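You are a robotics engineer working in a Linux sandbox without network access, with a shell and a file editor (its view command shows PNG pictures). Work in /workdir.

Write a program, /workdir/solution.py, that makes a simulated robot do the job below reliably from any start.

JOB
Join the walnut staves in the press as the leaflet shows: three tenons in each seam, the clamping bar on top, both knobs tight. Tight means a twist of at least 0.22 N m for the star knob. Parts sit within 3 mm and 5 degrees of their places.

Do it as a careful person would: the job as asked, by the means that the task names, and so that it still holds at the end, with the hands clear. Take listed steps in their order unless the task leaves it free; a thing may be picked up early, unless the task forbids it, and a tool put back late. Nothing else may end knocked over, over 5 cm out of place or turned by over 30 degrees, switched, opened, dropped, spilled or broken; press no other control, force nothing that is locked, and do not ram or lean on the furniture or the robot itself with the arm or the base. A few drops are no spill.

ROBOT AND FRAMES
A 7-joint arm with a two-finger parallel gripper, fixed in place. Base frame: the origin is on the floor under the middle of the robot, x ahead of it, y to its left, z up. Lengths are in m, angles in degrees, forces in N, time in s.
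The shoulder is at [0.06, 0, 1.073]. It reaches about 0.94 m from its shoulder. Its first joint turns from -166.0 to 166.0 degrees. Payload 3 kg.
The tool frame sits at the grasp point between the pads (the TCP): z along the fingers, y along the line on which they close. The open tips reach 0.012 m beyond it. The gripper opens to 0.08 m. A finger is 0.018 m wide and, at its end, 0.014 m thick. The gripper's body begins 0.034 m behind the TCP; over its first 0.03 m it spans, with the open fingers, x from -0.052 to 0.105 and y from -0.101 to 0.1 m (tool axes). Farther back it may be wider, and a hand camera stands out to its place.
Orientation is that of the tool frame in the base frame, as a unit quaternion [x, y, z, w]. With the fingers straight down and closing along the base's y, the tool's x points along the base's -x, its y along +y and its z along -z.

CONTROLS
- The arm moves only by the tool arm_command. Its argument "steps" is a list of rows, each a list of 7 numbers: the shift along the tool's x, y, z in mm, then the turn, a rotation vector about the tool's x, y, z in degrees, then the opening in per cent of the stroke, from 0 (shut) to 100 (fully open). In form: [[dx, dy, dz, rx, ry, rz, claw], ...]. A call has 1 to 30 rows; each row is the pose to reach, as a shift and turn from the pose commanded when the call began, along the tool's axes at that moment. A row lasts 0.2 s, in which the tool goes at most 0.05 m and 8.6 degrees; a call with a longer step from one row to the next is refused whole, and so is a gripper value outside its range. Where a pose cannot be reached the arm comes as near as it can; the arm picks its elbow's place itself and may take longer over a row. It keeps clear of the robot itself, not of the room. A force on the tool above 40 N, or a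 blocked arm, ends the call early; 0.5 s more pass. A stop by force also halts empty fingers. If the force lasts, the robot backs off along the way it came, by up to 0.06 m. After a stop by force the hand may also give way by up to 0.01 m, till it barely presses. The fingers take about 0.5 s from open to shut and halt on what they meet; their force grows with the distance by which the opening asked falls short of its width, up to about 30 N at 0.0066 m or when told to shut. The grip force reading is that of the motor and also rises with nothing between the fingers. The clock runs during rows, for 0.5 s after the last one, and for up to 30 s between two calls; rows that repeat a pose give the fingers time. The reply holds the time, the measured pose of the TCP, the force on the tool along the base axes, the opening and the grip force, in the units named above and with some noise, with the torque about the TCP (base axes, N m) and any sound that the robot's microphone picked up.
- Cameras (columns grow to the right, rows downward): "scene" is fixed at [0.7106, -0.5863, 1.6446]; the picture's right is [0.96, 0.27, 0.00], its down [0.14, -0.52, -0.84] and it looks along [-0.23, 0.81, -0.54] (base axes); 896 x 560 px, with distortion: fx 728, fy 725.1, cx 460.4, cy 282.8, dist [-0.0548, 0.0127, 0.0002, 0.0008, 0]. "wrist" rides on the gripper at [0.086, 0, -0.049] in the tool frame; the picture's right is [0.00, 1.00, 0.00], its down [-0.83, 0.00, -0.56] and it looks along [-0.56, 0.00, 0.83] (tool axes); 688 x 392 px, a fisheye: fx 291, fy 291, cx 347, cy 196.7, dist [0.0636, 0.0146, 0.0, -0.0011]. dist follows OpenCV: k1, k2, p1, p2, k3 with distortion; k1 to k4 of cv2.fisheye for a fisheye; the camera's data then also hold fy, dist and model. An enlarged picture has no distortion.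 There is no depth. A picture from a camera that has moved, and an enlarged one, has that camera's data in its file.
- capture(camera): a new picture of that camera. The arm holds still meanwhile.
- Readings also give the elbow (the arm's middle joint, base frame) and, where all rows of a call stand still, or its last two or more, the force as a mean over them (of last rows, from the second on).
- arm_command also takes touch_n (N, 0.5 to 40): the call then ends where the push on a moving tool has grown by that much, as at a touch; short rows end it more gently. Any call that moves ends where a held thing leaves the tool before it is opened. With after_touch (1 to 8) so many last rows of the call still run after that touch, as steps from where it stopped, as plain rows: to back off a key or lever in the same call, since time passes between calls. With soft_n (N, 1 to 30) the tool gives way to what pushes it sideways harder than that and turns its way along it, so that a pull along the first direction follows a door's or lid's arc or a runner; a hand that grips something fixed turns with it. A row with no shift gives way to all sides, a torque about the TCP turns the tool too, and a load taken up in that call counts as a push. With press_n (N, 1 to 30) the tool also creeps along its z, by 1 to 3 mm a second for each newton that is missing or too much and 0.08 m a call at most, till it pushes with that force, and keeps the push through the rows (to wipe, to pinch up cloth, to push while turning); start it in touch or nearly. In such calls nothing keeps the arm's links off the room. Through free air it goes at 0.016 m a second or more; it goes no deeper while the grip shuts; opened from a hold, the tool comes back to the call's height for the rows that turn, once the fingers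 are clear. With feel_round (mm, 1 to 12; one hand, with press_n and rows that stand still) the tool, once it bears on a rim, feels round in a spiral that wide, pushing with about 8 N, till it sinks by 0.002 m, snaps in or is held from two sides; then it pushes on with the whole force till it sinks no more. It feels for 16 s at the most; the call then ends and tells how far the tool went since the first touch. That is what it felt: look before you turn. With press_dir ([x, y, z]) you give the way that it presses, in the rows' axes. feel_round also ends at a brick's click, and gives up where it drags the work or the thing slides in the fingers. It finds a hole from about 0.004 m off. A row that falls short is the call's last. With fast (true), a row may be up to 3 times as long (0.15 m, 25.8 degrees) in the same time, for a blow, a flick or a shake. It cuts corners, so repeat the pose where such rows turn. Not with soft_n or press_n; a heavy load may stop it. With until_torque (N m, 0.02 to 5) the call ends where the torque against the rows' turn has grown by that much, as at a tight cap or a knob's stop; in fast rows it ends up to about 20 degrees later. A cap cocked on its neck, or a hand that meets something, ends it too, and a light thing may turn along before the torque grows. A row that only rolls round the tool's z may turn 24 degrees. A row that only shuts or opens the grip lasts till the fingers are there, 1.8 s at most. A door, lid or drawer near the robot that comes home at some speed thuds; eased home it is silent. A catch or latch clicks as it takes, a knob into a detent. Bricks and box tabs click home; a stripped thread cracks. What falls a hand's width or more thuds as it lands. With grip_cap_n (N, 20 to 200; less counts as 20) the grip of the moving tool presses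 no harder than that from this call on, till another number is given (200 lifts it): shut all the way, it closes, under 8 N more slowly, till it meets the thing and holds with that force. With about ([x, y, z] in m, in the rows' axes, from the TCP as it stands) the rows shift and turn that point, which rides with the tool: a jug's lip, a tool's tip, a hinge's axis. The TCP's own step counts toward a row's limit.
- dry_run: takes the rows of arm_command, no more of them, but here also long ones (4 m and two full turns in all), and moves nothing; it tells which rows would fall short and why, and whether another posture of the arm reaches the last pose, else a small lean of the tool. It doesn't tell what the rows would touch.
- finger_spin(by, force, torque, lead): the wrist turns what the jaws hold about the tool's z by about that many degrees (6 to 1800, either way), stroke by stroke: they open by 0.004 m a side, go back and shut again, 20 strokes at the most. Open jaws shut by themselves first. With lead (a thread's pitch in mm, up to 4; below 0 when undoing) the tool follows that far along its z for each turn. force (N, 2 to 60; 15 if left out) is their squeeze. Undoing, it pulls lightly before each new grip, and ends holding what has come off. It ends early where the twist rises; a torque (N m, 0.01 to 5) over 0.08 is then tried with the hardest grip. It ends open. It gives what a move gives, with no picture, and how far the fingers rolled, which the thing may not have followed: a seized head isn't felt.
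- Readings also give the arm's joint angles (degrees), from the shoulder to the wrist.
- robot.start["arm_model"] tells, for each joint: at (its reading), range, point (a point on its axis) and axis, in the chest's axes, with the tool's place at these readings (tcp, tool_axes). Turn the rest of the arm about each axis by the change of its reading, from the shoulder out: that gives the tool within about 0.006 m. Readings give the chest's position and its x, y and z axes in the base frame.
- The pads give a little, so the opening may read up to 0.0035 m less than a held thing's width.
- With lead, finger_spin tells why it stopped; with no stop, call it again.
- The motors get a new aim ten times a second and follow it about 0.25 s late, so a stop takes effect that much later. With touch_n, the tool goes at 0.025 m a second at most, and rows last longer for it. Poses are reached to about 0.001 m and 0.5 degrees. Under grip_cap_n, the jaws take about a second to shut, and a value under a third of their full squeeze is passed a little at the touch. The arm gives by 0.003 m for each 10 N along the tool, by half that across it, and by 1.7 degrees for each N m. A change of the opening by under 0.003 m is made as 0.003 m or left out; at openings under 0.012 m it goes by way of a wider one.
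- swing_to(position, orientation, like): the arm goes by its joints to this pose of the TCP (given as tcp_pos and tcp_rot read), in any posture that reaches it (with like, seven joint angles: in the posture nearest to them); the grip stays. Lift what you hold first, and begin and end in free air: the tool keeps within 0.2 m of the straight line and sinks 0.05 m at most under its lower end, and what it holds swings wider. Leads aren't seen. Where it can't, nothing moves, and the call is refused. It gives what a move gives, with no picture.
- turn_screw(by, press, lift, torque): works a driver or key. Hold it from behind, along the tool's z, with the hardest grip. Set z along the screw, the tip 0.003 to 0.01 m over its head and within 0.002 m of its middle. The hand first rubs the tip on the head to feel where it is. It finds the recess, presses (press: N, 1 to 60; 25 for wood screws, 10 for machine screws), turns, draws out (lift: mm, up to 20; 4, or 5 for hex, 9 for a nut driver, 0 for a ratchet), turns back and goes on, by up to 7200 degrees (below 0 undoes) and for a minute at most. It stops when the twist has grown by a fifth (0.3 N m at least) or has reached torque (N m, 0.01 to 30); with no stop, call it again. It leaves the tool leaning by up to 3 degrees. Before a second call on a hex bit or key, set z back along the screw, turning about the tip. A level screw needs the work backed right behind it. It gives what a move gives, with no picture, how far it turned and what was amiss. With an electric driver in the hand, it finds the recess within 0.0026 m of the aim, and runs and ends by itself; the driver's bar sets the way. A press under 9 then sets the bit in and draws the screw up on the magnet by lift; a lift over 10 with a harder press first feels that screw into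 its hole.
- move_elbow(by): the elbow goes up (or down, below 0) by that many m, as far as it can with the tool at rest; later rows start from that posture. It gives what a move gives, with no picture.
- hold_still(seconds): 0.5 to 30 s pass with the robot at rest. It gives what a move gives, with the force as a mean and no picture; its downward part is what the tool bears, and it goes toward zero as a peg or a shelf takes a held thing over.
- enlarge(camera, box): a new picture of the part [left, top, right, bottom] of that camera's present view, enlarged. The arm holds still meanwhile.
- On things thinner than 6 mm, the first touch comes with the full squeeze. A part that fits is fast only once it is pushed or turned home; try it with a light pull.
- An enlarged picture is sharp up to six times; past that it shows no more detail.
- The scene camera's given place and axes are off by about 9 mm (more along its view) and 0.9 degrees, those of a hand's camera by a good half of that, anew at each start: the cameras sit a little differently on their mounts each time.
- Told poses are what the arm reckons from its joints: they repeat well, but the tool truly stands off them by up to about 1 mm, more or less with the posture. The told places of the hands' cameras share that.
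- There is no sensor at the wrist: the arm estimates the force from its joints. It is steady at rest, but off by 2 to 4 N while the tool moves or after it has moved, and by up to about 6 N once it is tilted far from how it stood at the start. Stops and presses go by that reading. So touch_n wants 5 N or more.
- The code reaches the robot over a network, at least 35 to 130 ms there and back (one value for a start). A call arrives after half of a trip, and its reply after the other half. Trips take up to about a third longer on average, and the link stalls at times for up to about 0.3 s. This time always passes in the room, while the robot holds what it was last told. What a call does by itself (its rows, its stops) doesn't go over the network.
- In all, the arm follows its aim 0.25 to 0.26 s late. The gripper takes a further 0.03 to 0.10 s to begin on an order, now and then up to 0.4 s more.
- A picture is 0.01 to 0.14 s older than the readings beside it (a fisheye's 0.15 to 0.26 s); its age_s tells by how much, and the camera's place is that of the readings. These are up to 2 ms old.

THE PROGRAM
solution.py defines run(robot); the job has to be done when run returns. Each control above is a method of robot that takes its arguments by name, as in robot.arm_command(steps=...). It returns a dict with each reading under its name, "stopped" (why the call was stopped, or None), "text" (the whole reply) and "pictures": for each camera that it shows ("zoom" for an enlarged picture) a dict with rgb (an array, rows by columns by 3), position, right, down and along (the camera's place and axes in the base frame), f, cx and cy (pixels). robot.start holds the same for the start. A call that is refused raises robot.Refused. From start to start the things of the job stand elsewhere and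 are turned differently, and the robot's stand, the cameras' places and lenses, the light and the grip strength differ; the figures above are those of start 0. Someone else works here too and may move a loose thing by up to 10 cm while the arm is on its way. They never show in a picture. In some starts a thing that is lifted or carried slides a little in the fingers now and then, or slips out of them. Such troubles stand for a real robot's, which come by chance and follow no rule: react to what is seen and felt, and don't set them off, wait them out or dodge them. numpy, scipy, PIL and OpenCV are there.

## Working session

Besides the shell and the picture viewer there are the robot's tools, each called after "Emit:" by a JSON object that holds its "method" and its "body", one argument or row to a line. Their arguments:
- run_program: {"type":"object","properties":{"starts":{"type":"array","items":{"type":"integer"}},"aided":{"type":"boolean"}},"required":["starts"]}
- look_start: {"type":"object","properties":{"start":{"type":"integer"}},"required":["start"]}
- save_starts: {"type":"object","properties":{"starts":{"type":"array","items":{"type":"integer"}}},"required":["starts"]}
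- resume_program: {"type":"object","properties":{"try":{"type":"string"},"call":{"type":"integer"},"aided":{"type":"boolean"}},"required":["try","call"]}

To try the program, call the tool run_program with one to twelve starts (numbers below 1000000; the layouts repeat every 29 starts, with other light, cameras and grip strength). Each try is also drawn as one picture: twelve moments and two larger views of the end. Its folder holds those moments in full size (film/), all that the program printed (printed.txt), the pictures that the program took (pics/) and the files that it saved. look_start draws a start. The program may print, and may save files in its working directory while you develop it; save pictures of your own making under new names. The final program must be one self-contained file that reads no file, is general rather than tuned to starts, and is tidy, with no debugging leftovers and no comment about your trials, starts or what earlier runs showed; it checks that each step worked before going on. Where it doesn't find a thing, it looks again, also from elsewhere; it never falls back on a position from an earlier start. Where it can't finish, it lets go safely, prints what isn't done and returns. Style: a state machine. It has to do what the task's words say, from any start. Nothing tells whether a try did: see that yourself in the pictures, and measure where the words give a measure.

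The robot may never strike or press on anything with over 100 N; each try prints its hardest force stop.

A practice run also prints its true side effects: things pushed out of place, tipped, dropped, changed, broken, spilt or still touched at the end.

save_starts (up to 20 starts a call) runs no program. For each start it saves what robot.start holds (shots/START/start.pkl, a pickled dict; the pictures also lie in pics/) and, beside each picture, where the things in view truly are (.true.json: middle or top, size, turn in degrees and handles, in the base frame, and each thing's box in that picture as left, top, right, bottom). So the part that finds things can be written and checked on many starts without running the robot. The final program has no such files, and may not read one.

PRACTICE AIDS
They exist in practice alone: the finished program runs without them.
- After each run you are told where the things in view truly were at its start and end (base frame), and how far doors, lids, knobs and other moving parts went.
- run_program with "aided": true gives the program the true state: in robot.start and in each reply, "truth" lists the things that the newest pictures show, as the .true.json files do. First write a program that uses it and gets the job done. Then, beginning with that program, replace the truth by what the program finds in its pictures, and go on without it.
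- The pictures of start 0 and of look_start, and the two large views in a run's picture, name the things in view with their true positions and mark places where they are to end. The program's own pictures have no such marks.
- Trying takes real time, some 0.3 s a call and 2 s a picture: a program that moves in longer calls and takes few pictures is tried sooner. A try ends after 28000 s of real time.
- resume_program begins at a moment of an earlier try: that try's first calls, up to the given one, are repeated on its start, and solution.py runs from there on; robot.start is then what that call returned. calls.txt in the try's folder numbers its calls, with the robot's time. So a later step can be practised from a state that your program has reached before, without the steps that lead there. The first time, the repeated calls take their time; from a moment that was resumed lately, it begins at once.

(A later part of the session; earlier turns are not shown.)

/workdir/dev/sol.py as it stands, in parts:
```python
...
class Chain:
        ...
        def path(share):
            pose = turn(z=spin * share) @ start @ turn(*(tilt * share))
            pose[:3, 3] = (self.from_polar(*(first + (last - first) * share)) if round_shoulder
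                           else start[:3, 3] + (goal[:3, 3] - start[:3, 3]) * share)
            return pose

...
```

Emit:
{"method": "run_program", "body": {
  "starts": [192,203,204,205,206,207,208,209,210,211,212,213]
}}

```text
start 192: the program ran to its end; ended at 1355 s after 543 calls; force stops 0; side effects: none; picture: runs/045_start192/film.png
truly, at the start (base frame, m): outer walnut stave middle [0.469, 0.316, 0.768], turned -174.0 degrees; small loose tenon middle [0.454, -0.292, 0.772], turned -107.0 degrees; small loose tenon middle [0.5, -0.305, 0.772], turned -107.0 degrees; small loose tenon middle [0.546, -0.319, 0.772], turned -107.0 degrees; inner walnut stave middle [0.5, 0.49, 0.768], turned 156.0 degrees; small loose tenon middle [0.441, -0.332, 0.772], turned -107.0 degrees; small loose tenon middle [0.487, -0.346, 0.772], turned -107.0 degrees; small loose tenon middle [0.533, -0.36, 0.772], turned -107.0 degrees; inner walnut stave middle [0.538, -0.19, 0.768], turned -6.0 degrees; small loose tenon middle [0.429, -0.372, 0.772], turned -107.0 degrees; small loose tenon middle [0.475, -0.386, 0.772], turned -107.0 degrees; small loose tenon middle [0.521, -0.4, 0.772], turned -107.0 degrees; outer walnut stave middle [0.507, 0.388, 0.768], turned 0.0 degrees; maple clamping bar middle [0.464, 0.075, 0.751], turned -88.0 degrees; star knob middle [0.396, 0.246, 0.751], turned -51.0 degrees; star knob middle [0.373, 0.104, 0.751], turned -113.0 degrees
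truly, at the end (base frame, m): outer walnut stave middle [0.562, 0.059, 0.786], turned 90.0 degrees; inner walnut stave middle [0.563, 0.059, 0.898], turned 90.0 degrees; inner walnut stave middle [0.563, 0.06, 0.842], turned -90.0 degrees; outer walnut stave middle [0.563, 0.06, 0.954], turned -90.0 degrees; maple clamping bar middle [0.562, 0.061, 0.993], turned -90.0 degrees; star knob middle [0.562, 0.234, 1.015], turned 51.0 degrees; star knob middle [0.562, -0.114, 1.015], turned -178.0 degrees
The panel is joined and both knobs are tight.
real 1253s, of that in calls 1104s, 543 calls
sim time 1354.6

start 203: the program ran to its end; ended at 1288 s after 527 calls; force stops 0; side effects: none; picture: runs/045_start203/film.png
truly, at the start (base frame, m): outer walnut stave middle [0.226, 0.735, 0.768], turned 49.0 degrees; small loose tenon middle [0.663, 0.353, 0.772], turned -43.0 degrees; small loose tenon middle [0.696, 0.389, 0.772], turned -43.0 degrees; small loose tenon middle [0.728, 0.424, 0.772], turned -43.0 degrees; inner walnut stave middle [0.079, 0.833, 0.768], turned 35.0 degrees; small loose tenon middle [0.694, 0.325, 0.772], turned -43.0 degrees; small loose tenon middle [0.727, 0.36, 0.772], turned -43.0 degrees; small loose tenon middle [0.759, 0.396, 0.772], turned -43.0 degrees; inner walnut stave middle [0.562, 0.357, 0.768], turned 41.0 degrees; small loose tenon middle [0.725, 0.297, 0.772], turned -43.0 degrees; small loose tenon middle [0.758, 0.332, 0.772], turned -43.0 degrees; small loose tenon middle [0.79, 0.367, 0.772], turned -43.0 degrees; outer walnut stave middle [0.193, 0.798, 0.768], turned 49.0 degrees; maple clamping bar middle [0.366, 0.494, 0.751], turned -48.0 degrees; star knob middle [0.205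, 0.531, 0.751], turned -28.0 degrees; star knob middle [0.387, 0.362, 0.751], turned 141.0 degrees
truly, at the end (base frame, m): outer walnut stave middle [0.426, 0.581, 0.786], turned -45.0 degrees; inner walnut stave middle [0.426, 0.582, 0.898], turned -45.0 degrees; inner walnut stave middle [0.427, 0.581, 0.842], turned -45.0 degrees; outer walnut stave middle [0.426, 0.581, 0.954], turned -45.0 degrees; maple clamping bar middle [0.426, 0.581, 0.993], turned 135.0 degrees; star knob middle [0.549, 0.458, 1.015], turned -31.0 degrees; star knob middle [0.303, 0.704, 1.015], turned 178.0 degrees
The panel is joined and both knobs are tight.
real 1188s, of that in calls 1038s, 527 calls
sim time 1287.7

start 204: the program ran to its end; ended at 1378 s after 548 calls; force stops 0; side effects: none; picture: runs/045_start204/film.png
truly, at the start (base frame, m): outer walnut stave middle [0.503, 0.344, 0.768], turned -2.0 degrees; small loose tenon middle [0.531, -0.336, 0.772], turned -55.0 degrees; small loose tenon middle [0.571, -0.308, 0.772], turned -55.0 degrees; small loose tenon middle [0.61, -0.281, 0.772], turned -55.0 degrees; inner walnut stave middle [0.545, 0.509, 0.768], turned -13.0 degrees; small loose tenon middle [0.555, -0.37, 0.772], turned -55.0 degrees; small loose tenon middle [0.595, -0.343, 0.772], turned -55.0 degrees; small loose tenon middle [0.634, -0.315, 0.772], turned -55.0 degrees; inner walnut stave middle [0.627, -0.209, 0.768], turned 0.0 degrees; small loose tenon middle [0.58, -0.405, 0.772], turned -55.0 degrees; small loose tenon middle [0.619, -0.377, 0.772], turned -55.0 degrees; small loose tenon middle [0.658, -0.35, 0.772], turned -55.0 degrees; outer walnut stave middle [0.49, 0.418, 0.768], turned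 5.0 degrees; maple clamping bar middle [0.467, 0.081, 0.751], turned -91.0 degrees; star knob middle [0.4, 0.216, 0.751], turned -140.0 degrees; star knob middle [0.375, 0.033, 0.751], turned -55.0 degrees
truly, at the end (base frame, m): outer walnut stave middle [0.562, 0.059, 0.786], turned -90.0 degrees; inner walnut stave middle [0.563, 0.06, 0.842], turned -90.0 degrees; inner walnut stave middle [0.563, 0.06, 0.898], turned 90.0 degrees; outer walnut stave middle [0.563, 0.06, 0.954], turned -90.0 degrees; maple clamping bar middle [0.563, 0.06, 0.993], turned -90.0 degrees; star knob middle [0.562, 0.234, 1.015], turned -90.0 degrees; star knob middle [0.562, -0.114, 1.015], turned -130.0 degrees
The panel is joined and both knobs are tight.
real 1256s, of that in calls 1101s, 548 calls
sim time 1377.6

start 205: the program ran to its end; ended at 1644 s after 704 calls; force stops 0; side effects: none; picture: runs/045_start205/film.png
truly, at the start (base frame, m): outer walnut stave middle [0.146, 0.58, 0.768], turned -130.0 degrees; small loose tenon middle [0.595, 0.166, 0.772], turned -41.0 degrees; small loose tenon middle [0.626, 0.202, 0.772], turned -41.0 degrees; small loose tenon middle [0.658, 0.239, 0.772], turned -41.0 degrees; inner walnut stave middle [0.033, 0.674, 0.768], turned 51.0 degrees; small loose tenon middle [0.627, 0.139, 0.772], turned -41.0 degrees; small loose tenon middle [0.658, 0.175, 0.772], turned -41.0 degrees; small loose tenon middle [0.689, 0.211, 0.772], turned -41.0 degrees; inner walnut stave middle [0.558, 0.25, 0.768], turned 43.0 degrees; small loose tenon middle [0.659, 0.111, 0.772], turned -41.0 degrees; small loose tenon middle [0.69, 0.147, 0.772], turned -41.0 degrees; small loose tenon middle [0.721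, 0.184, 0.772], turned -41.0 degrees; outer walnut stave middle [0.099, 0.631, 0.768], turned 46.0 degrees; maple clamping bar middle [0.288, 0.35, 0.751], turned -48.0 degrees; star knob middle [0.17, 0.355, 0.751], turned 113.0 degrees; star knob middle [0.488, 0.079, 0.751], turned -58.0 degrees
truly, at the end (base frame, m): outer walnut stave middle [0.356, 0.44, 0.786], turned 135.0 degrees; inner walnut stave middle [0.355, 0.44, 0.842], turned -45.0 degrees; inner walnut stave middle [0.357, 0.44, 0.898], turned -45.0 degrees; outer walnut stave middle [0.356, 0.441, 0.954], turned -45.0 degrees; maple clamping bar middle [0.355, 0.44, 0.993], turned -45.0 degrees; star knob middle [0.478, 0.317, 1.015], turned 113.0 degrees; star knob middle [0.232, 0.563, 1.015], turned 4.0 degrees
Trouble in state carry: the arm was stopped: stopped in row 4: the held thing left the tool; the commanded pose is now the measured one
The panel is joined and both knobs are tight.
real 1514s, of that in calls 1328s, 704 calls
sim time 1644.0

start 206: the program ran to its end; ended at 1399 s after 561 calls; force stops 0; side effects: none; picture: runs/045_start206/film.png
truly, at the start (base frame, m): outer walnut stave middle [0.155, 0.672, 0.768], turned 44.0 degrees; small loose tenon middle [0.592, 0.225, 0.772], turned -49.0 degrees; small loose tenon middle [0.628, 0.257, 0.772], turned -49.0 degrees; small loose tenon middle [0.664, 0.289, 0.772], turned -49.0 degrees; inner walnut stave middle [0.027, 0.822, 0.768], turned 46.0 degrees; small loose tenon middle [0.62, 0.194, 0.772], turned -49.0 degrees; small loose tenon middle [0.656, 0.226, 0.772], turned -49.0 degrees; small loose tenon middle [0.692, 0.257, 0.772], turned -49.0 degrees; inner walnut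 stave middle [0.597, 0.348, 0.768], turned 53.0 degrees; small loose tenon middle [0.648, 0.162, 0.772], turned -49.0 degrees; small loose tenon middle [0.684, 0.194, 0.772], turned -49.0 degrees; small loose tenon middle [0.72, 0.226, 0.772], turned -49.0 degrees; outer walnut stave middle [0.094, 0.742, 0.768], turned 43.0 degrees; maple clamping bar middle [0.29, 0.473, 0.751], turned -44.0 degrees; star knob middle [0.332, 0.736, 0.751], turned 84.0 degrees; star knob middle [0.269, 0.401, 0.751], turned 20.0 degrees
truly, at the end (base frame, m): outer walnut stave middle [0.39, 0.547, 0.786], turned -45.0 degrees; inner walnut stave middle [0.391, 0.546, 0.898], turned -45.0 degrees; inner walnut stave middle [0.391, 0.546, 0.842], turned 135.0 degrees; outer walnut stave middle [0.39, 0.546, 0.954], turned -45.0 degrees; maple clamping bar middle [0.39, 0.547, 0.993], turned 135.0 degrees; star knob middle [0.513, 0.423, 1.015], turned 20.0 degrees; star knob middle [0.267, 0.669, 1.015], turned 69.0 degrees
The panel is joined and both knobs are tight.
real 1327s, of that in calls 1149s, 561 calls
sim time 1398.6

start 207: the program ran to its end; ended at 1322 s after 555 calls; force stops 0; side effects: none; picture: runs/045_start207/film.png
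truly, at the start (base frame, m): outer walnut stave middle [0.121, 0.706, 0.768], turned 38.0 degrees; small loose tenon middle [0.527, 0.196, 0.772], turned -18.0 degrees; small loose tenon middle [0.541, 0.242, 0.772], turned -18.0 degrees; small loose tenon middle [0.556, 0.288, 0.772], turned -18.0 degrees; inner walnut stave middle [-0.022, 0.798, 0.768], turned 38.0 degrees; small loose tenon middle [0.567, 0.184, 0.772], turned -18.0 degrees; small loose tenon middle [0.582, 0.229, 0.772], turned -18.0 degrees; small loose tenon middle [0.596, 0.275, 0.772], turned -18.0 degrees; inner walnut stave middle [0.509, 0.372, 0.768], turned 57.0 degrees; small loose tenon middle [0.607, 0.171, 0.772], turned -18.0 degrees; small loose tenon middle [0.622, 0.217, 0.772], turned -18.0 degrees; small loose tenon middle [0.636, 0.262, 0.772], turned -18.0 degrees; outer walnut stave middle [0.065, 0.752, 0.768], turned 41.0 degrees; maple clamping bar middle [0.242, 0.481, 0.751], turned -45.0 degrees; star knob middle [0.277, 0.325, 0.751], turned -59.0 degrees; star knob middle [0.181, 0.452, 0.751], turned -9.0 degrees
truly, at the end (base frame, m): outer walnut stave middle [0.32, 0.546, 0.786], turned -45.0 degrees; inner walnut stave middle [0.32, 0.547, 0.842], turned -45.0 degrees; inner walnut stave middle [0.319, 0.548, 0.898], turned -45.0 degrees; outer walnut stave middle [0.32, 0.547, 0.954], turned -45.0 degrees; maple clamping bar middle [0.32, 0.546, 0.993], turned 135.0 degrees; star knob middle [0.443, 0.423, 1.015], turned -37.0 degrees; star knob middle [0.196, 0.669, 1.015], turned 69.0 degrees
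The panel is joined and both knobs are tight.
real 1250s, of that in calls 1102s, 555 calls
sim time 1322.4

start 208: the program ran to its end; ended at 1391 s after 597 calls; force stops 0; side effects: none; picture: runs/045_start208/film.png
truly, at the start (base frame, m): outer walnut stave middle [0.485, 0.262, 0.768], turned -2.0 degrees; small loose tenon middle [0.535, -0.277, 0.772], turned -103.0 degrees; small loose tenon middle [0.581, -0.288, 0.772], turned -103.0 degrees; small loose tenon middle [0.628, -0.299, 0.772], turned -103.0 degrees; inner walnut stave middle [0.541, 0.484, 0.768], turned -21.0 degrees; small loose tenon middle [0.525, -0.318, 0.772], turned -103.0 degrees; small loose tenon middle [0.572, -0.329, 0.772], turned -103.0 degrees; small loose tenon middle [0.618, -0.34, 0.772], turned -103.0 degrees; inner walnut stave middle [0.47, -0.215, 0.768], turned -2.0 degrees; small loose tenon middle [0.515, -0.359, 0.772], turned -103.0 degrees; small loose tenon middle [0.562, -0.37, 0.772], turned -103.0 degrees; small loose tenon middle [0.609, -0.381, 0.772], turned -103.0 degrees; outer walnut stave middle [0.525, 0.344, 0.768], turned 6.0 degrees; maple clamping bar middle [0.472, 0.028, 0.751], turned -88.0 degrees; star knob middle [0.371, 0.057, 0.751], turned -173.0 degrees; star knob middle [0.398, -0.141, 0.751], turned 24.0 degrees
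truly, at the end (base frame, m): outer walnut stave middle [0.562, 0.009, 0.786], turned -90.0 degrees; inner walnut stave middle [0.563, 0.008, 0.898], turned -90.0 degrees; inner walnut stave middle [0.563, 0.009, 0.842], turned 90.0 degrees; outer walnut stave middle [0.563, 0.01, 0.954], turned -90.0 degrees; maple clamping bar middle [0.562, 0.009, 0.993], turned -90.0 degrees; star knob middle [0.562, -0.164, 1.015], turned -170.0 degrees; star knob middle [0.562, 0.184, 1.015], turned 56.0 degrees
Trouble in state carry: the arm was stopped: stopped in row 16: the held thing left the tool; the commanded pose is now the measured one
The panel is joined and both knobs are tight.
real 1310s, of that in calls 1135s, 597 calls
sim time 1391.4

start 209: the program ran to its end; ended at 1329 s after 551 calls; force stops 0; side effects: none; picture: runs/045_start209/film.png
truly, at the start (base frame, m): outer walnut stave middle [0.062, 0.65, 0.768], turned 49.0 degrees; small loose tenon middle [0.375, 0.191, 0.772], turned -42.0 degrees; small loose tenon middle [0.407, 0.226, 0.772], turned -42.0 degrees; small loose tenon middle [0.439, 0.262, 0.772], turned -42.0 degrees; inner walnut stave middle [-0.075, 0.819, 0.768], turned -117.0 degrees; small loose tenon middle [0.406, 0.163, 0.772], turned -42.0 degrees; small loose tenon middle [0.438, 0.198, 0.772], turned -42.0 degrees; small loose tenon middle [0.47, 0.234, 0.772], turned -42.0 degrees; inner walnut stave middle [0.68, 0.189, 0.768], turned -140.0 degrees; small loose tenon middle [0.438, 0.135, 0.772], turned -42.0 degrees; small loose tenon middle [0.47, 0.17, 0.772], turned -42.0 degrees; small loose tenon middle [0.502, 0.206, 0.772], turned -42.0 degrees; outer walnut stave middle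 [0.005, 0.719, 0.768], turned 46.0 degrees; maple clamping bar middle [0.197, 0.456, 0.751], turned -45.0 degrees; star knob middle [0.22, 0.346, 0.751], turned -57.0 degrees; star knob middle [0.144, 0.396, 0.751], turned -124.0 degrees
truly, at the end (base frame, m): outer walnut stave middle [0.284, 0.511, 0.786], turned -45.0 degrees; inner walnut stave middle [0.283, 0.512, 0.898], turned 135.0 degrees; inner walnut stave middle [0.283, 0.512, 0.842], turned -45.0 degrees; outer walnut stave middle [0.285, 0.511, 0.954], turned -46.0 degrees; maple clamping bar middle [0.285, 0.511, 0.993], turned 135.0 degrees; star knob middle [0.161, 0.634, 1.015], turned 45.0 degrees; star knob middle [0.407, 0.387, 1.015], turned -62.0 degrees
The panel is joined and both knobs are tight.
real 1299s, of that in calls 1129s, 551 calls
sim time 1328.6

start 210: the program ran to its end; ended at 1456 s after 591 calls; force stops 0; side effects: none; picture: runs/045_start210/film.png
truly, at the start (base frame, m): outer walnut stave middle [0.18, 0.58, 0.768], turned 40.0 degrees; small loose tenon middle [0.587, 0.106, 0.772], turned -39.0 degrees; small loose tenon middle [0.618, 0.143, 0.772], turned -39.0 degrees; small loose tenon middle [0.648, 0.181, 0.772], turned -39.0 degrees; inner walnut stave middle [0.068, 0.751, 0.768], turned 76.0 degrees; small loose tenon middle [0.62, 0.08, 0.772], turned -39.0 degrees; small loose tenon middle [0.65, 0.117, 0.772], turned -39.0 degrees; small loose tenon middle [0.681, 0.154, 0.772], turned -39.0 degrees; inner walnut stave middle [0.554, 0.213, 0.768], turned 36.0 degrees; small loose tenon middle [0.653, 0.053, 0.772], turned -39.0 degrees; small loose tenon middle [0.683, 0.091, 0.772], turned -39.0 degrees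; small loose tenon middle [0.713, 0.128, 0.772], turned -39.0 degrees; outer walnut stave middle [0.129, 0.62, 0.768], turned 47.0 degrees; maple clamping bar middle [0.306, 0.346, 0.751], turned -48.0 degrees; star knob middle [0.389, 0.605, 0.751], turned -10.0 degrees; star knob middle [0.522, 0.501, 0.751], turned -104.0 degrees
truly, at the end (base frame, m): outer walnut stave middle [0.426, 0.44, 0.786], turned -45.0 degrees; inner walnut stave middle [0.427, 0.44, 0.898], turned 135.0 degrees; inner walnut stave middle [0.426, 0.441, 0.842], turned -45.0 degrees; outer walnut stave middle [0.427, 0.441, 0.954], turned -45.0 degrees; maple clamping bar middle [0.427, 0.44, 0.993], turned -45.0 degrees; star knob middle [0.549, 0.317, 1.015], turned -32.0 degrees; star knob middle [0.303, 0.563, 1.015], turned 135.0 degrees
Trouble in state lift: the arm was stopped: stopped in row 6: the held thing left the tool; the commanded pose is now the measured one
The panel is joined and both knobs are tight.
real 1403s, of that in calls 1193s, 591 calls
sim time 1455.9

start 211: the program ran to its end; ended at 1409 s after 582 calls; force stops 0; side effects: none; picture: runs/045_start211/film.png
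truly, at the start (base frame, m): outer walnut stave middle [0.242, 0.626, 0.768], turned 44.0 degrees; small loose tenon middle [0.614, 0.171, 0.772], turned -49.0 degrees; small loose tenon middle [0.65, 0.203, 0.772], turned -49.0 degrees; small loose tenon middle [0.687, 0.234, 0.772], turned -49.0 degrees; inner walnut stave middle [0.051, 0.785, 0.768], turned -153.0 degrees; small loose tenon middle [0.642, 0.139, 0.772], turned -49.0 degrees; small loose tenon middle [0.678, 0.171, 0.772], turned -49.0 degrees; small loose tenon middle [0.714, 0.202, 0.772], turned -49.0 degrees; inner walnut stave middle [0.585, 0.25, 0.768], turned 39.0 degrees; small loose tenon middle [0.669, 0.108, 0.772], turned -49.0 degrees; small loose tenon middle [0.705, 0.139, 0.772], turned -49.0 degrees; small loose tenon middle [0.742, 0.171, 0.772], turned -49.0 degrees; outer walnut stave middle [0.204, 0.706, 0.768], turned 59.0 degrees; maple clamping bar middle [0.361, 0.412, 0.751], turned -44.0 degrees; star knob middle [0.344, 0.308, 0.751], turned -163.0 degrees; star knob middle [0.609, 0.601, 0.751], turned 105.0 degrees
truly, at the end (base frame, m): outer walnut stave middle [0.462, 0.475, 0.786], turned -45.0 degrees; inner walnut stave middle [0.461, 0.476, 0.842], turned 135.0 degrees; inner walnut stave middle [0.462, 0.476, 0.898], turned -45.0 degrees; outer walnut stave middle [0.462, 0.476, 0.954], turned -45.0 degrees; maple clamping bar middle [0.461, 0.475, 0.993], turned -45.0 degrees; star knob middle [0.338, 0.598, 1.015], turned -147.0 degrees; star knob middle [0.584, 0.352, 1.015], turned 114.0 degrees
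The panel is joined and both knobs are tight.
real 1376s, of that in calls 1189s, 582 calls
sim time 1409.3

start 212: the program ran to its end; ended at 1338 s after 562 calls; force stops 0; side effects: none; picture: runs/045_start212/film.png
truly, at the start (base frame, m): outer walnut stave middle [0.769, -0.407, 0.768], turned -136.0 degrees; small loose tenon middle [0.239, -0.52, 0.772], turned -132.0 degrees; small loose tenon middle [0.275, -0.552, 0.772], turned -132.0 degrees; small loose tenon middle [0.311, -0.584, 0.772], turned -132.0 degrees; inner walnut stave middle [0.953, -0.02, 0.768], turned 156.0 degrees; small loose tenon middle [0.211, -0.552, 0.772], turned -132.0 degrees; small loose tenon middle [0.247, -0.584, 0.772], turned -132.0 degrees; small loose tenon middle [0.283, -0.616, 0.772], turned -132.0 degrees; inner walnut stave middle [0.407, -0.554, 0.768], turned -30.0 degrees; small loose tenon middle [0.183, -0.583, 0.772], turned -132.0 degrees; small loose tenon middle [0.219, -0.615, 0.772], turned -132.0 degrees; small loose tenon middle [0.255, -0.647, 0.772], turned -132.0 degrees; outer walnut stave middle [0.808, -0.12, 0.768], turned -52.0 degrees; maple clamping bar middle [0.557, -0.288, 0.751], turned -133.0 degrees; star knob middle [0.654, -0.084, 0.751], turned 90.0 degrees; star knob middle [0.516, -0.236, 0.751], turned 52.0 degrees
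truly, at the end (base frame, m): outer walnut stave middle [0.617, -0.39, 0.786], turned -135.0 degrees; inner walnut stave middle [0.617, -0.391, 0.898], turned 45.0 degrees; inner walnut stave middle [0.618, -0.389, 0.842], turned 45.0 degrees; outer walnut stave middle [0.617, -0.391, 0.954], turned -135.0 degrees; maple clamping bar middle [0.617, -0.39, 0.993], turned -135.0 degrees; star knob middle [0.494, -0.513, 1.015], turned 117.0 degrees; star knob middle [0.74, -0.267, 1.015], turned 70.0 degrees
Trouble in state lift: the arm was stopped: stopped in row 6: the held thing left the tool; the commanded pose is now the measured one
The panel is joined and both knobs are tight.
real 1250s, of that in calls 1088s, 562 calls
sim time 1338.4

start 213: the program ran to its end; ended at 1358 s after 527 calls; force stops 0; side effects: none; picture: runs/045_start213/film.png
truly, at the start (base frame, m): outer walnut stave middle [0.643, 0.333, 0.768], turned -1.0 degrees; small loose tenon middle [0.673, -0.283, 0.772], turned -104.0 degrees; small loose tenon middle [0.72, -0.295, 0.772], turned -104.0 degrees; small loose tenon middle [0.767, -0.306, 0.772], turned -104.0 degrees; inner walnut stave middle [0.637, 0.533, 0.768], turned -160.0 degrees; small loose tenon middle [0.663, -0.324, 0.772], turned -104.0 degrees; small loose tenon middle [0.71, -0.335, 0.772], turned -104.0 degrees; small loose tenon middle [0.757, -0.347, 0.772], turned -104.0 degrees; inner walnut stave middle [0.642, -0.206, 0.768], turned -2.0 degrees; small loose tenon middle [0.653, -0.365, 0.772], turned -104.0 degrees; small loose tenon middle [0.7, -0.376, 0.772], turned -104.0 degrees; small loose tenon middle [0.747, -0.388, 0.772], turned -104.0 degrees; outer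 walnut stave middle [0.616, 0.422, 0.768], turned 5.0 degrees; maple clamping bar middle [0.556, 0.078, 0.751], turned -92.0 degrees; star knob middle [0.47, 0.16, 0.751], turned -40.0 degrees; star knob middle [0.544, -0.353, 0.751], turned -142.0 degrees
truly, at the end (base frame, m): outer walnut stave middle [0.662, 0.059, 0.786], turned -90.0 degrees; inner walnut stave middle [0.662, 0.061, 0.842], turned 90.0 degrees; inner walnut stave middle [0.663, 0.06, 0.898], turned -90.0 degrees; outer walnut stave middle [0.663, 0.06, 0.954], turned -90.0 degrees; maple clamping bar middle [0.663, 0.06, 0.993], turned -90.0 degrees; star knob middle [0.662, -0.114, 1.015], turned -62.0 degrees; star knob middle [0.662, 0.234, 1.015], turned -90.0 degrees
The panel is joined and both knobs are tight.
real 1221s, of that in calls 1073s, 527 calls
sim time 1358.3
```

```bash
cd /workdir && cp dev/solution_044.py solution.py && df -h . | tail -1
```

```text
/dev/vda        252G   21G   61G  26% /
```

```bash
cd /workdir && ls runs/044_start192 runs/044_start192/film; ls runs/044_start192/pics | grep -v json | tr '\n' ' ' | cut -c1-6000; echo; cat runs/044_start192/pics/$(ls runs/044_start192/pics | grep json | sed -n 100p)
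```

```text
runs/044_start192:
calls.txt
film
film.png
pics
printed.txt
solution.py

runs/044_start192/film:
00_0s.png
01_50s.png
02_143s.png
03_229s.png
04_359s.png
05_693s.png
06_857s.png
07_1180s.png
08_1456s.png
09_1791s.png
10_2465s.png
11_2676s.png
000_scene.png 000_wrist.png 005_zoom.png 009_zoom.png 014_zoom.png 019_zoom.png 020_zoom.png 024_zoom.png 025_zoom.png 029_zoom.png 030_zoom.png 034_zoom.png 035_zoom.png 039_zoom.png 042_zoom.png 047_zoom.png 052_zoom.png 056_zoom.png 060_zoom.png 064_zoom.png 072_zoom.png 080_zoom.png 084_zoom.png 089_zoom.png 099_zoom.png 1001_zoom.png 1004_zoom.png 1010_zoom.png 1015_zoom.png 1020_zoom.png 1026_zoom.png 1030_zoom.png 1034_zoom.png 1038_zoom.png 1041_zoom.png 1046_zoom.png 1049_zoom.png 1052_zoom.png 1055_zoom.png 1059_zoom.png 1062_zoom.png 1067_zoom.png 1072_zoom.png 1076_zoom.png 1079_zoom.png 1084_zoom.png 1087_zoom.png 1091_zoom.png 1094_zoom.png 1099_zoom.png 1102_zoom.png 1106_zoom.png 1110_zoom.png 1114_zoom.png 1117_zoom.png 1122_zoom.png 1126_zoom.png 112_zoom.png 1132_zoom.png 1135_zoom.png 1139_zoom.png 1143_zoom.png 1149_zoom.png 1152_zoom.png 1155_zoom.png 1160_zoom.png 1163_zoom.png 1168_zoom.png 1172_zoom.png 117_zoom.png 1180_zoom.png 1185_zoom.png 1188_zoom.png 1192_zoom.png 1197_zoom.png 1199_zoom.png 1209_zoom.png 121_zoom.png 1220_zoom.png 1223_zoom.png 1227_zoom.png 1231_zoom.png 1233_zoom.png 1243_zoom.png 1254_zoom.png 1257_zoom.png 1266_zoom.png 126_zoom.png 1275_zoom.png 1297_zoom.png 133_zoom.png 138_zoom.png 145_zoom.png 152_zoom.png 158_zoom.png 162_zoom.png 167_zoom.png 172_zoom.png 177_zoom.png 181_zoom.png 186_zoom.png 192_zoom.png 197_zoom.png 200_zoom.png 204_zoom.png 208_zoom.png 212_zoom.png 217_zoom.png 222_zoom.png 226_zoom.png 231_zoom.png 236_zoom.png 241_zoom.png 245_zoom.png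 249_zoom.png 255_zoom.png 259_zoom.png 264_zoom.png 267_zoom.png 273_zoom.png 277_zoom.png 281_zoom.png 287_zoom.png 291_zoom.png 295_zoom.png 299_zoom.png 302_zoom.png 307_zoom.png 311_zoom.png 315_zoom.png 321_zoom.png 327_zoom.png 333_zoom.png 339_zoom.png 343_zoom.png 344_zoom.png 347_zoom.png 352_zoom.png 356_zoom.png 363_zoom.png 366_zoom.png 367_zoom.png 370_zoom.png 375_zoom.png 378_zoom.png 386_zoom.png 389_zoom.png 390_zoom.png 396_zoom.png 402_zoom.png 411_zoom.png 422_zoom.png 425_zoom.png 426_zoom.png 431_zoom.png 442_zoom.png 446_zoom.png 450_zoom.png 454_zoom.png 457_zoom.png 462_zoom.png 465_zoom.png 468_zoom.png 473_zoom.png 478_zoom.png 484_zoom.png 488_zoom.png 492_zoom.png 496_zoom.png 500_zoom.png 505_zoom.png 508_zoom.png 511_zoom.png 514_zoom.png 519_zoom.png 522_zoom.png 529_zoom.png 532_zoom.png 533_zoom.png 536_zoom.png 541_zoom.png 544_zoom.png 551_zoom.png 554_zoom.png 555_zoom.png 559_zoom.png 564_zoom.png 567_zoom.png 573_zoom.png 577_zoom.png 578_zoom.png 581_zoom.png 586_zoom.png 589_zoom.png 595_zoom.png 601_zoom.png 602_zoom.png 606_zoom.png 611_zoom.png 614_zoom.png 617_zoom.png 619_zoom.png 629_zoom.png 640_zoom.png 643_zoom.png 644_zoom.png 647_zoom.png 655_zoom.png 658_zoom.png 662_zoom.png 666_zoom.png 669_zoom.png 675_zoom.png 678_zoom.png 681_zoom.png 684_zoom.png 689_zoom.png 692_zoom.png 698_zoom.png 701_zoom.png 702_zoom.png 706_zoom.png 711_zoom.png 717_zoom.png 721_zoom.png 725_zoom.png 729_zoom.png 732_zoom.png 737_zoom.png 740_zoom.png 743_zoom.png 747_zoom.png 752_zoom.png 755_zoom.png 761_zoom.png 765_zoom.png 766_zoom.png 769_zoom.png 774_zoom.png 777_zoom.png 784_zoom.png 787_zoom.png 788_zoom.png 795_zoom.png 800_zoom.png 818_zoom.png 822_zoom.png 826_zoom.png 830_zoom.png 834_zoom.png 839_zoom.png 843_zoom.png 848_zoom.png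 852_zoom.png 857_zoom.png 860_zoom.png 866_zoom.png 870_zoom.png 872_zoom.png 879_zoom.png 884_zoom.png 891_zoom.png 894_zoom.png 898_zoom.png 902_zoom.png 905_zoom.png 910_zoom.png 913_zoom.png 916_zoom.png 921_zoom.png 926_zoom.png 935_zoom.png 945_zoom.png 948_zoom.png 949_zoom.png 954_zoom.png 958_zoom.png 962_zoom.png 968_zoom.png 971_zoom.png 975_zoom.png 979_zoom.png 983_zoom.png 986_zoom.png 991_zoom.png 997_zoom.png 

{"position": [0.4553, -0.2865, 0.8682], "right": [0.9562, -0.293, 0.0052], "down": [-0.2444, -0.7877, 0.5654], "along": [-0.1617, -0.5419, -0.8248], "f": 1031.4, "cx": 291.8, "cy": -108.0, "age_s": 0.19}
```

```bash
cd /workdir && cat > dev/sheet.py <<'EOF'
import sys, glob, re, os, cv2, numpy as np
run, lo, hi = sys.argv[1], int(sys.argv[2]), int(sys.argv[3])
fs = sorted((int(os.path.basename(f).split('_')[0]), f) for f in glob.glob(f'runs/{run}/pics/*_zoom.png'))
fs = [(n, f) for n, f in fs if lo <= n <= hi]
W, H, C = 190, 140, 8
sheet = np.zeros((H * ((len(fs) + C - 1) // C), W * C, 3), np.uint8)
for i, (n, f) in enumerate(fs):
    im = cv2.imread(f); s = min(W / im.shape[1], H / im.shape[0]); im = cv2.resize(im, None, fx=s, fy=s, interpolation=cv2.INTER_AREA)[:H, :W]
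    cv2.putText(im, str(n), (2, 14), 0, 0.5, (0, 255, 255), 1)
    sheet[H * (i // C):H * (i // C) + im.shape[0], W * (i % C):W * (i % C) + im.shape[1]] = im
cv2.imwrite('/tmp/sheet.png', sheet)
EOF
python3 dev/sheet.py 044_start192 230 560
```

```text
(no output)
```

View /tmp/sheet.png

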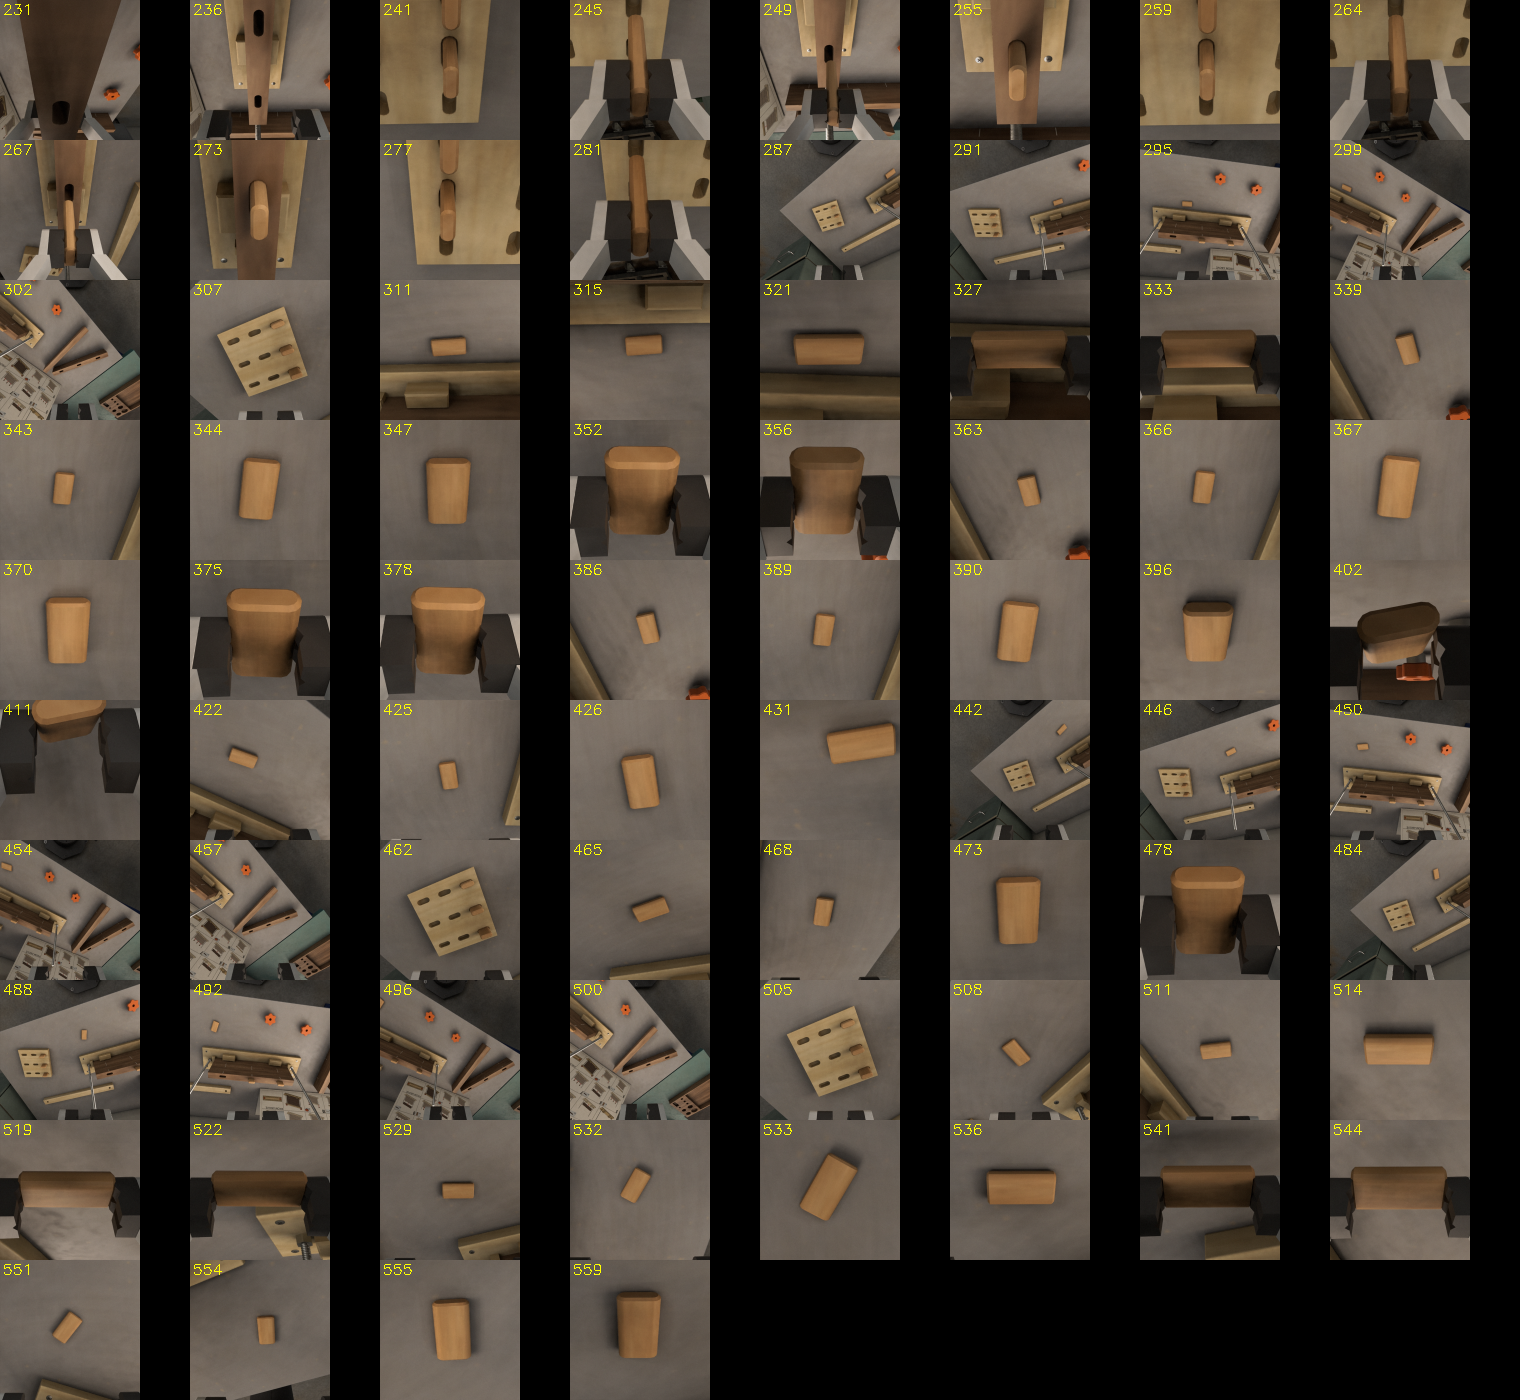

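```bash
cd /workdir && python3 dev/sheet.py 044_start192 560 900 && cat src/65_grips.py
```

```text
# ---------------------------------------------------------------- grips

GRIP_WIDTH = {**dict.fromkeys(STAVES, STAVE_THICKNESS), TENON: TENON_THICKNESS, BAR: BAR_WIDTH, KNOB: 37.2 * MM}
GRIP_DEPTHS = {**dict.fromkeys(STAVES, (0.016, 0.008, 0.002)), TENON: (0.004, 0.001),
               BAR: (0.007, 0.002, -0.004, -0.009), KNOB: (0.004, -0.001)}
LOOK_HEIGHT = {**dict.fromkeys(STAVES, 0.09), TENON: 0.055, BAR: 0.11, KNOB: 0.055}
PITCHES, PLAYS = (0, 12, 22, 32, -8), (0.007, 0.003)


def column_over(tool, height):
    return [raised(tool, rise) for rise in np.linspace(0, height, 4)]


def clear_height(kind, pose):
    """How far the tool rises from a part, to be clear of it and to see it."""
    return LOOK_HEIGHT[kind] + kind.length / 2 * abs(pose[2, 0])


def slant_of(tool):
    return lean_of(tool @ FINGERS_DOWN)


def tip_at(point, yaw, pitch):
    """The tool pose whose lowest fingertip edge is at a point."""
    tool = turn(z=yaw) @ FINGERS_DOWN @ turn(y=pitch)
    return shift(*(point - apply(tool, (-9 * MM * np.sign(pitch), 0, 12 * MM)))) @ tool


class Grip:
    """A way to hold a kind of part: the tool's pose in the part's frame, and a cost that grows with the risk.

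    The hand may come in leaning about the part's length; the part then rights itself between the pads.
    A grip that is not firm only serves to slide the part over the bench.
    """

    lean, firm, feel, steepest = np.eye(4), True, 0.0, 45.0

    def on(self, pose):
        return pose @ self.hold @ self.lean

    def suits(self, pose):
        """Whether the fingers can come down on both sides of a part at a pose."""
        tool = pose @ self.hold
        return abs(tool[2, 1]) < 0.72 and slant_of(tool) < self.steepest

    def way_up(self, pose):
        """Tool poses from the grip to above the part: first along the faces that it holds, then straight up."""
        across = (pose @ self.hold)[:3, 1]
        way = [shift(*rise * unit(UP - across * across[2])) @ self.on(pose) for rise in (0, 0.02, 0.04)]
        return way + column_over(way[-1], clear_height(self.kind, pose) - 0.04)[1:]

    def spares_part(self):
        """Whether the hand's body keeps clear of the part."""
        hand = np.vstack([hand_blocks(0)[:1], HAND_EXTRAS])
        return Blocks([(np.eye(4), self.kind.shape.bulk)]).gaps_to_boxes(self.hold, hand).min() > 2 * HAND_MARGIN

    def holds(self, width):
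        return self.widths[0] < width < self.widths[1]


class FaceGrip(Grip):
    """A grip with the pads flat on a part's faces, from its top or from that far round its length."""

    steepest = 95.0

    def __init__(self, kind, offset, depth, yaw, pitch, lean, play, face=0):
        width, height = (kind.height, kind.width) if face % 180 else (GRIP_WIDTH[kind], kind.height)
        askew = abs(wrap(yaw, kind.period))
        self.kind, self.lean = kind, turn(x=lean)
        self.hold = (kind.centre @ turn(x=face) @ upright(offset, 0, height / 2 - depth, yaw)
                     @ FINGERS_DOWN @ turn(y=pitch))
        self.width = width + 4.3 * MM * math.sin(math.radians(3 * askew))
        self.widths = width + np.array([-3.5, 6 if kind is KNOB else 2]) * MM
        self.opening = min(self.width + 2 * play + 0.026 * math.tan(math.radians(abs(lean))), Arm.FULL_OPENING)
        self.firm = abs(offset) < 0.08 and depth > -0.005
        self.risk = (abs(offset) / 0.036 + abs(lean) / (2 if kind is TENON else 5) + 1.2 * (askew > 0)
                     + (GRIP_DEPTHS[kind][0] - depth) / 0.006 + (play < 0.005) + 3 * (not self.firm))
        self.cost = self.risk + abs(pitch) / 7


class EdgeGrip(Grip):
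    """A grip with the very fingertips on the edges or the ends of a flat-lying tenon. They feel for the surface."""

    kind, feel = TENON, 6 * MM

    def __init__(self, face, yaw, pitch, along, play):
        flat = TENON.centre @ turn(z=face) @ turn(x=-90)
        self.hold = flat @ turn(z=yaw + 90) @ tip_at((along, 0, -1.5 * MM), 0, pitch)
        self.width = TENON_LENGTH if yaw % 180 else TENON_WIDTH
        self.widths = TENON_THICKNESS - 3.5 * MM, self.width + 2 * MM
        self.opening = self.width + 2 * play
        self.risk = self.cost = abs(along) / 0.015 + (play < 0.005)


class TipGrip(Grip):
    """The shut fingertips pressed on top of a part, to drag it."""

    firm, feel, width, opening, widths = False, 4 * MM, 0.0, 0.0, (-1.0, 3 * MM)

    def __init__(self, part, along, pitch, yaw):
        x, y, _ = apply(part.middle(), (along * part.kind.length, 0, 0))
        top = apply(part.pose, part.shape.point)[:, 2].max()
        self.kind, self.hold = part.kind, inverse(part.pose) @ tip_at((x, y, top), yaw, pitch)
        self.cost = 7 + abs(pitch) / 15 + 10 * abs(along)


@functools.cache
def grips_for(kind):
    """All grips with which a kind of part can be taken to its seat or aside, the best first."""
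    offsets = both_ways(0.018, 0.036, 0.054, 0.072, 0.11, kind.length / 2 - 0.009) if kind.is_long else [0]
    leans = both_ways(3, 6, 9, 12) if kind is TENON else both_ways(7, 13, 20, 27, 35)
    yaws = range(0, 360, 15 if kind is KNOB else 180)
    choices = itertools.product(offsets, GRIP_DEPTHS[kind], yaws, PITCHES, leans, PLAYS)
    grips = (FaceGrip(kind, *choice) for choice in choices if choice[1] > -0.005 or not choice[4])
    return sorted(filter(Grip.spares_part, grips), key=lambda grip: grip.cost)


def grips_to_right(kind, pose):
    """How many grips it takes to right a part: one from its end, or a knob's edge, and two from its side or its top."""
    if lean_of(pose) < 30 or kind in REVERSIBLE and lean_of(pose) > 150:
        return 0
    return 1 if (abs(pose[2, 0]) > 0.7 if kind.is_long else lean_of(pose) < 120) else 2


@functools.cache
def stances(kind):
    """The poses in which a part may be let go, each with a cost and the pose into which it then settles on the bench.

    A tenon keeps its stance even if it is let go a little above the bench.
    """
    leans = (0, 12, 24, 90, 100, 108) if kind is KNOB else (0, 90, 180) if kind in REVERSIBLE else (0, 90)
    spins = range(0, 360, 30 if kind is KNOB else 180 if kind.is_long else 90)
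    found = [(lean % 180 / 5, *(resting(kind, turn(y=angle) @ turn(z=spin) @ inverse(kind.centre))
                                for angle in (lean, 90 * round(lean / 90))))
             for lean in leans for spin in (spins if lean % 180 else [0])]
    return found + [(cost + 1, raised(pose, 7 * MM), settled) for cost, pose, settled in found if kind is TENON]


def stances_for(kind, hold, opening):
    """The stances in which the hand can let go of a part that it holds in some way, the best first."""
    bench = Room(None, [obstacle(shift(z=TABLE), [((-1, -1, -1), (1, 1, 0))])])
    usable = [(cost + (slant_of(tool) / 40) ** 2, stance, settled) for cost, stance, settled in stances(kind)
              if abs((tool := stance @ hold)[2, 1]) < 0.3 and slant_of(tool) < FaceGrip.steepest
              and bench.hand_gap(tool, opening) > 0]
    return sorted(usable, key=lambda entry: entry[0])


@functools.cache
def turnings(kind):
    """The grips on a fallen part, each with a cost and the number of grips that it takes after it to right the part."""
    if kind is TENON:
        pitches = (0, 10, 20, 32, 42, -10, -22)
        choices = [*itertools.product((0, 180), (0, 180), pitches, both_ways(6 * MM, 15 * MM), PLAYS),
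                   *itertools.product((0, 180), (90, 270), pitches, both_ways(6 * MM), PLAYS)]
    elif kind is KNOB:
        choices = itertools.product([0], [0.007], range(0, 360, 30), range(-100, 101, 10), [0], PLAYS, (0, 180))
    else:
        choices = itertools.product(both_ways(0.035, 0.07), GRIP_DEPTHS[kind][:3], (0, 180), PITCHES, both_ways(13, 27),
                                    PLAYS, range(0, 360, 90))
    grips = (EdgeGrip(*choice) if kind is TENON else FaceGrip(kind, *choice) for choice in choices)
    return [(grip, grip.risk + cost, grips_to_right(kind, settled)) for grip in grips if grip.spares_part()
            for cost, _, settled in stances_for(kind, grip.hold, grip.opening)[:1]]
```

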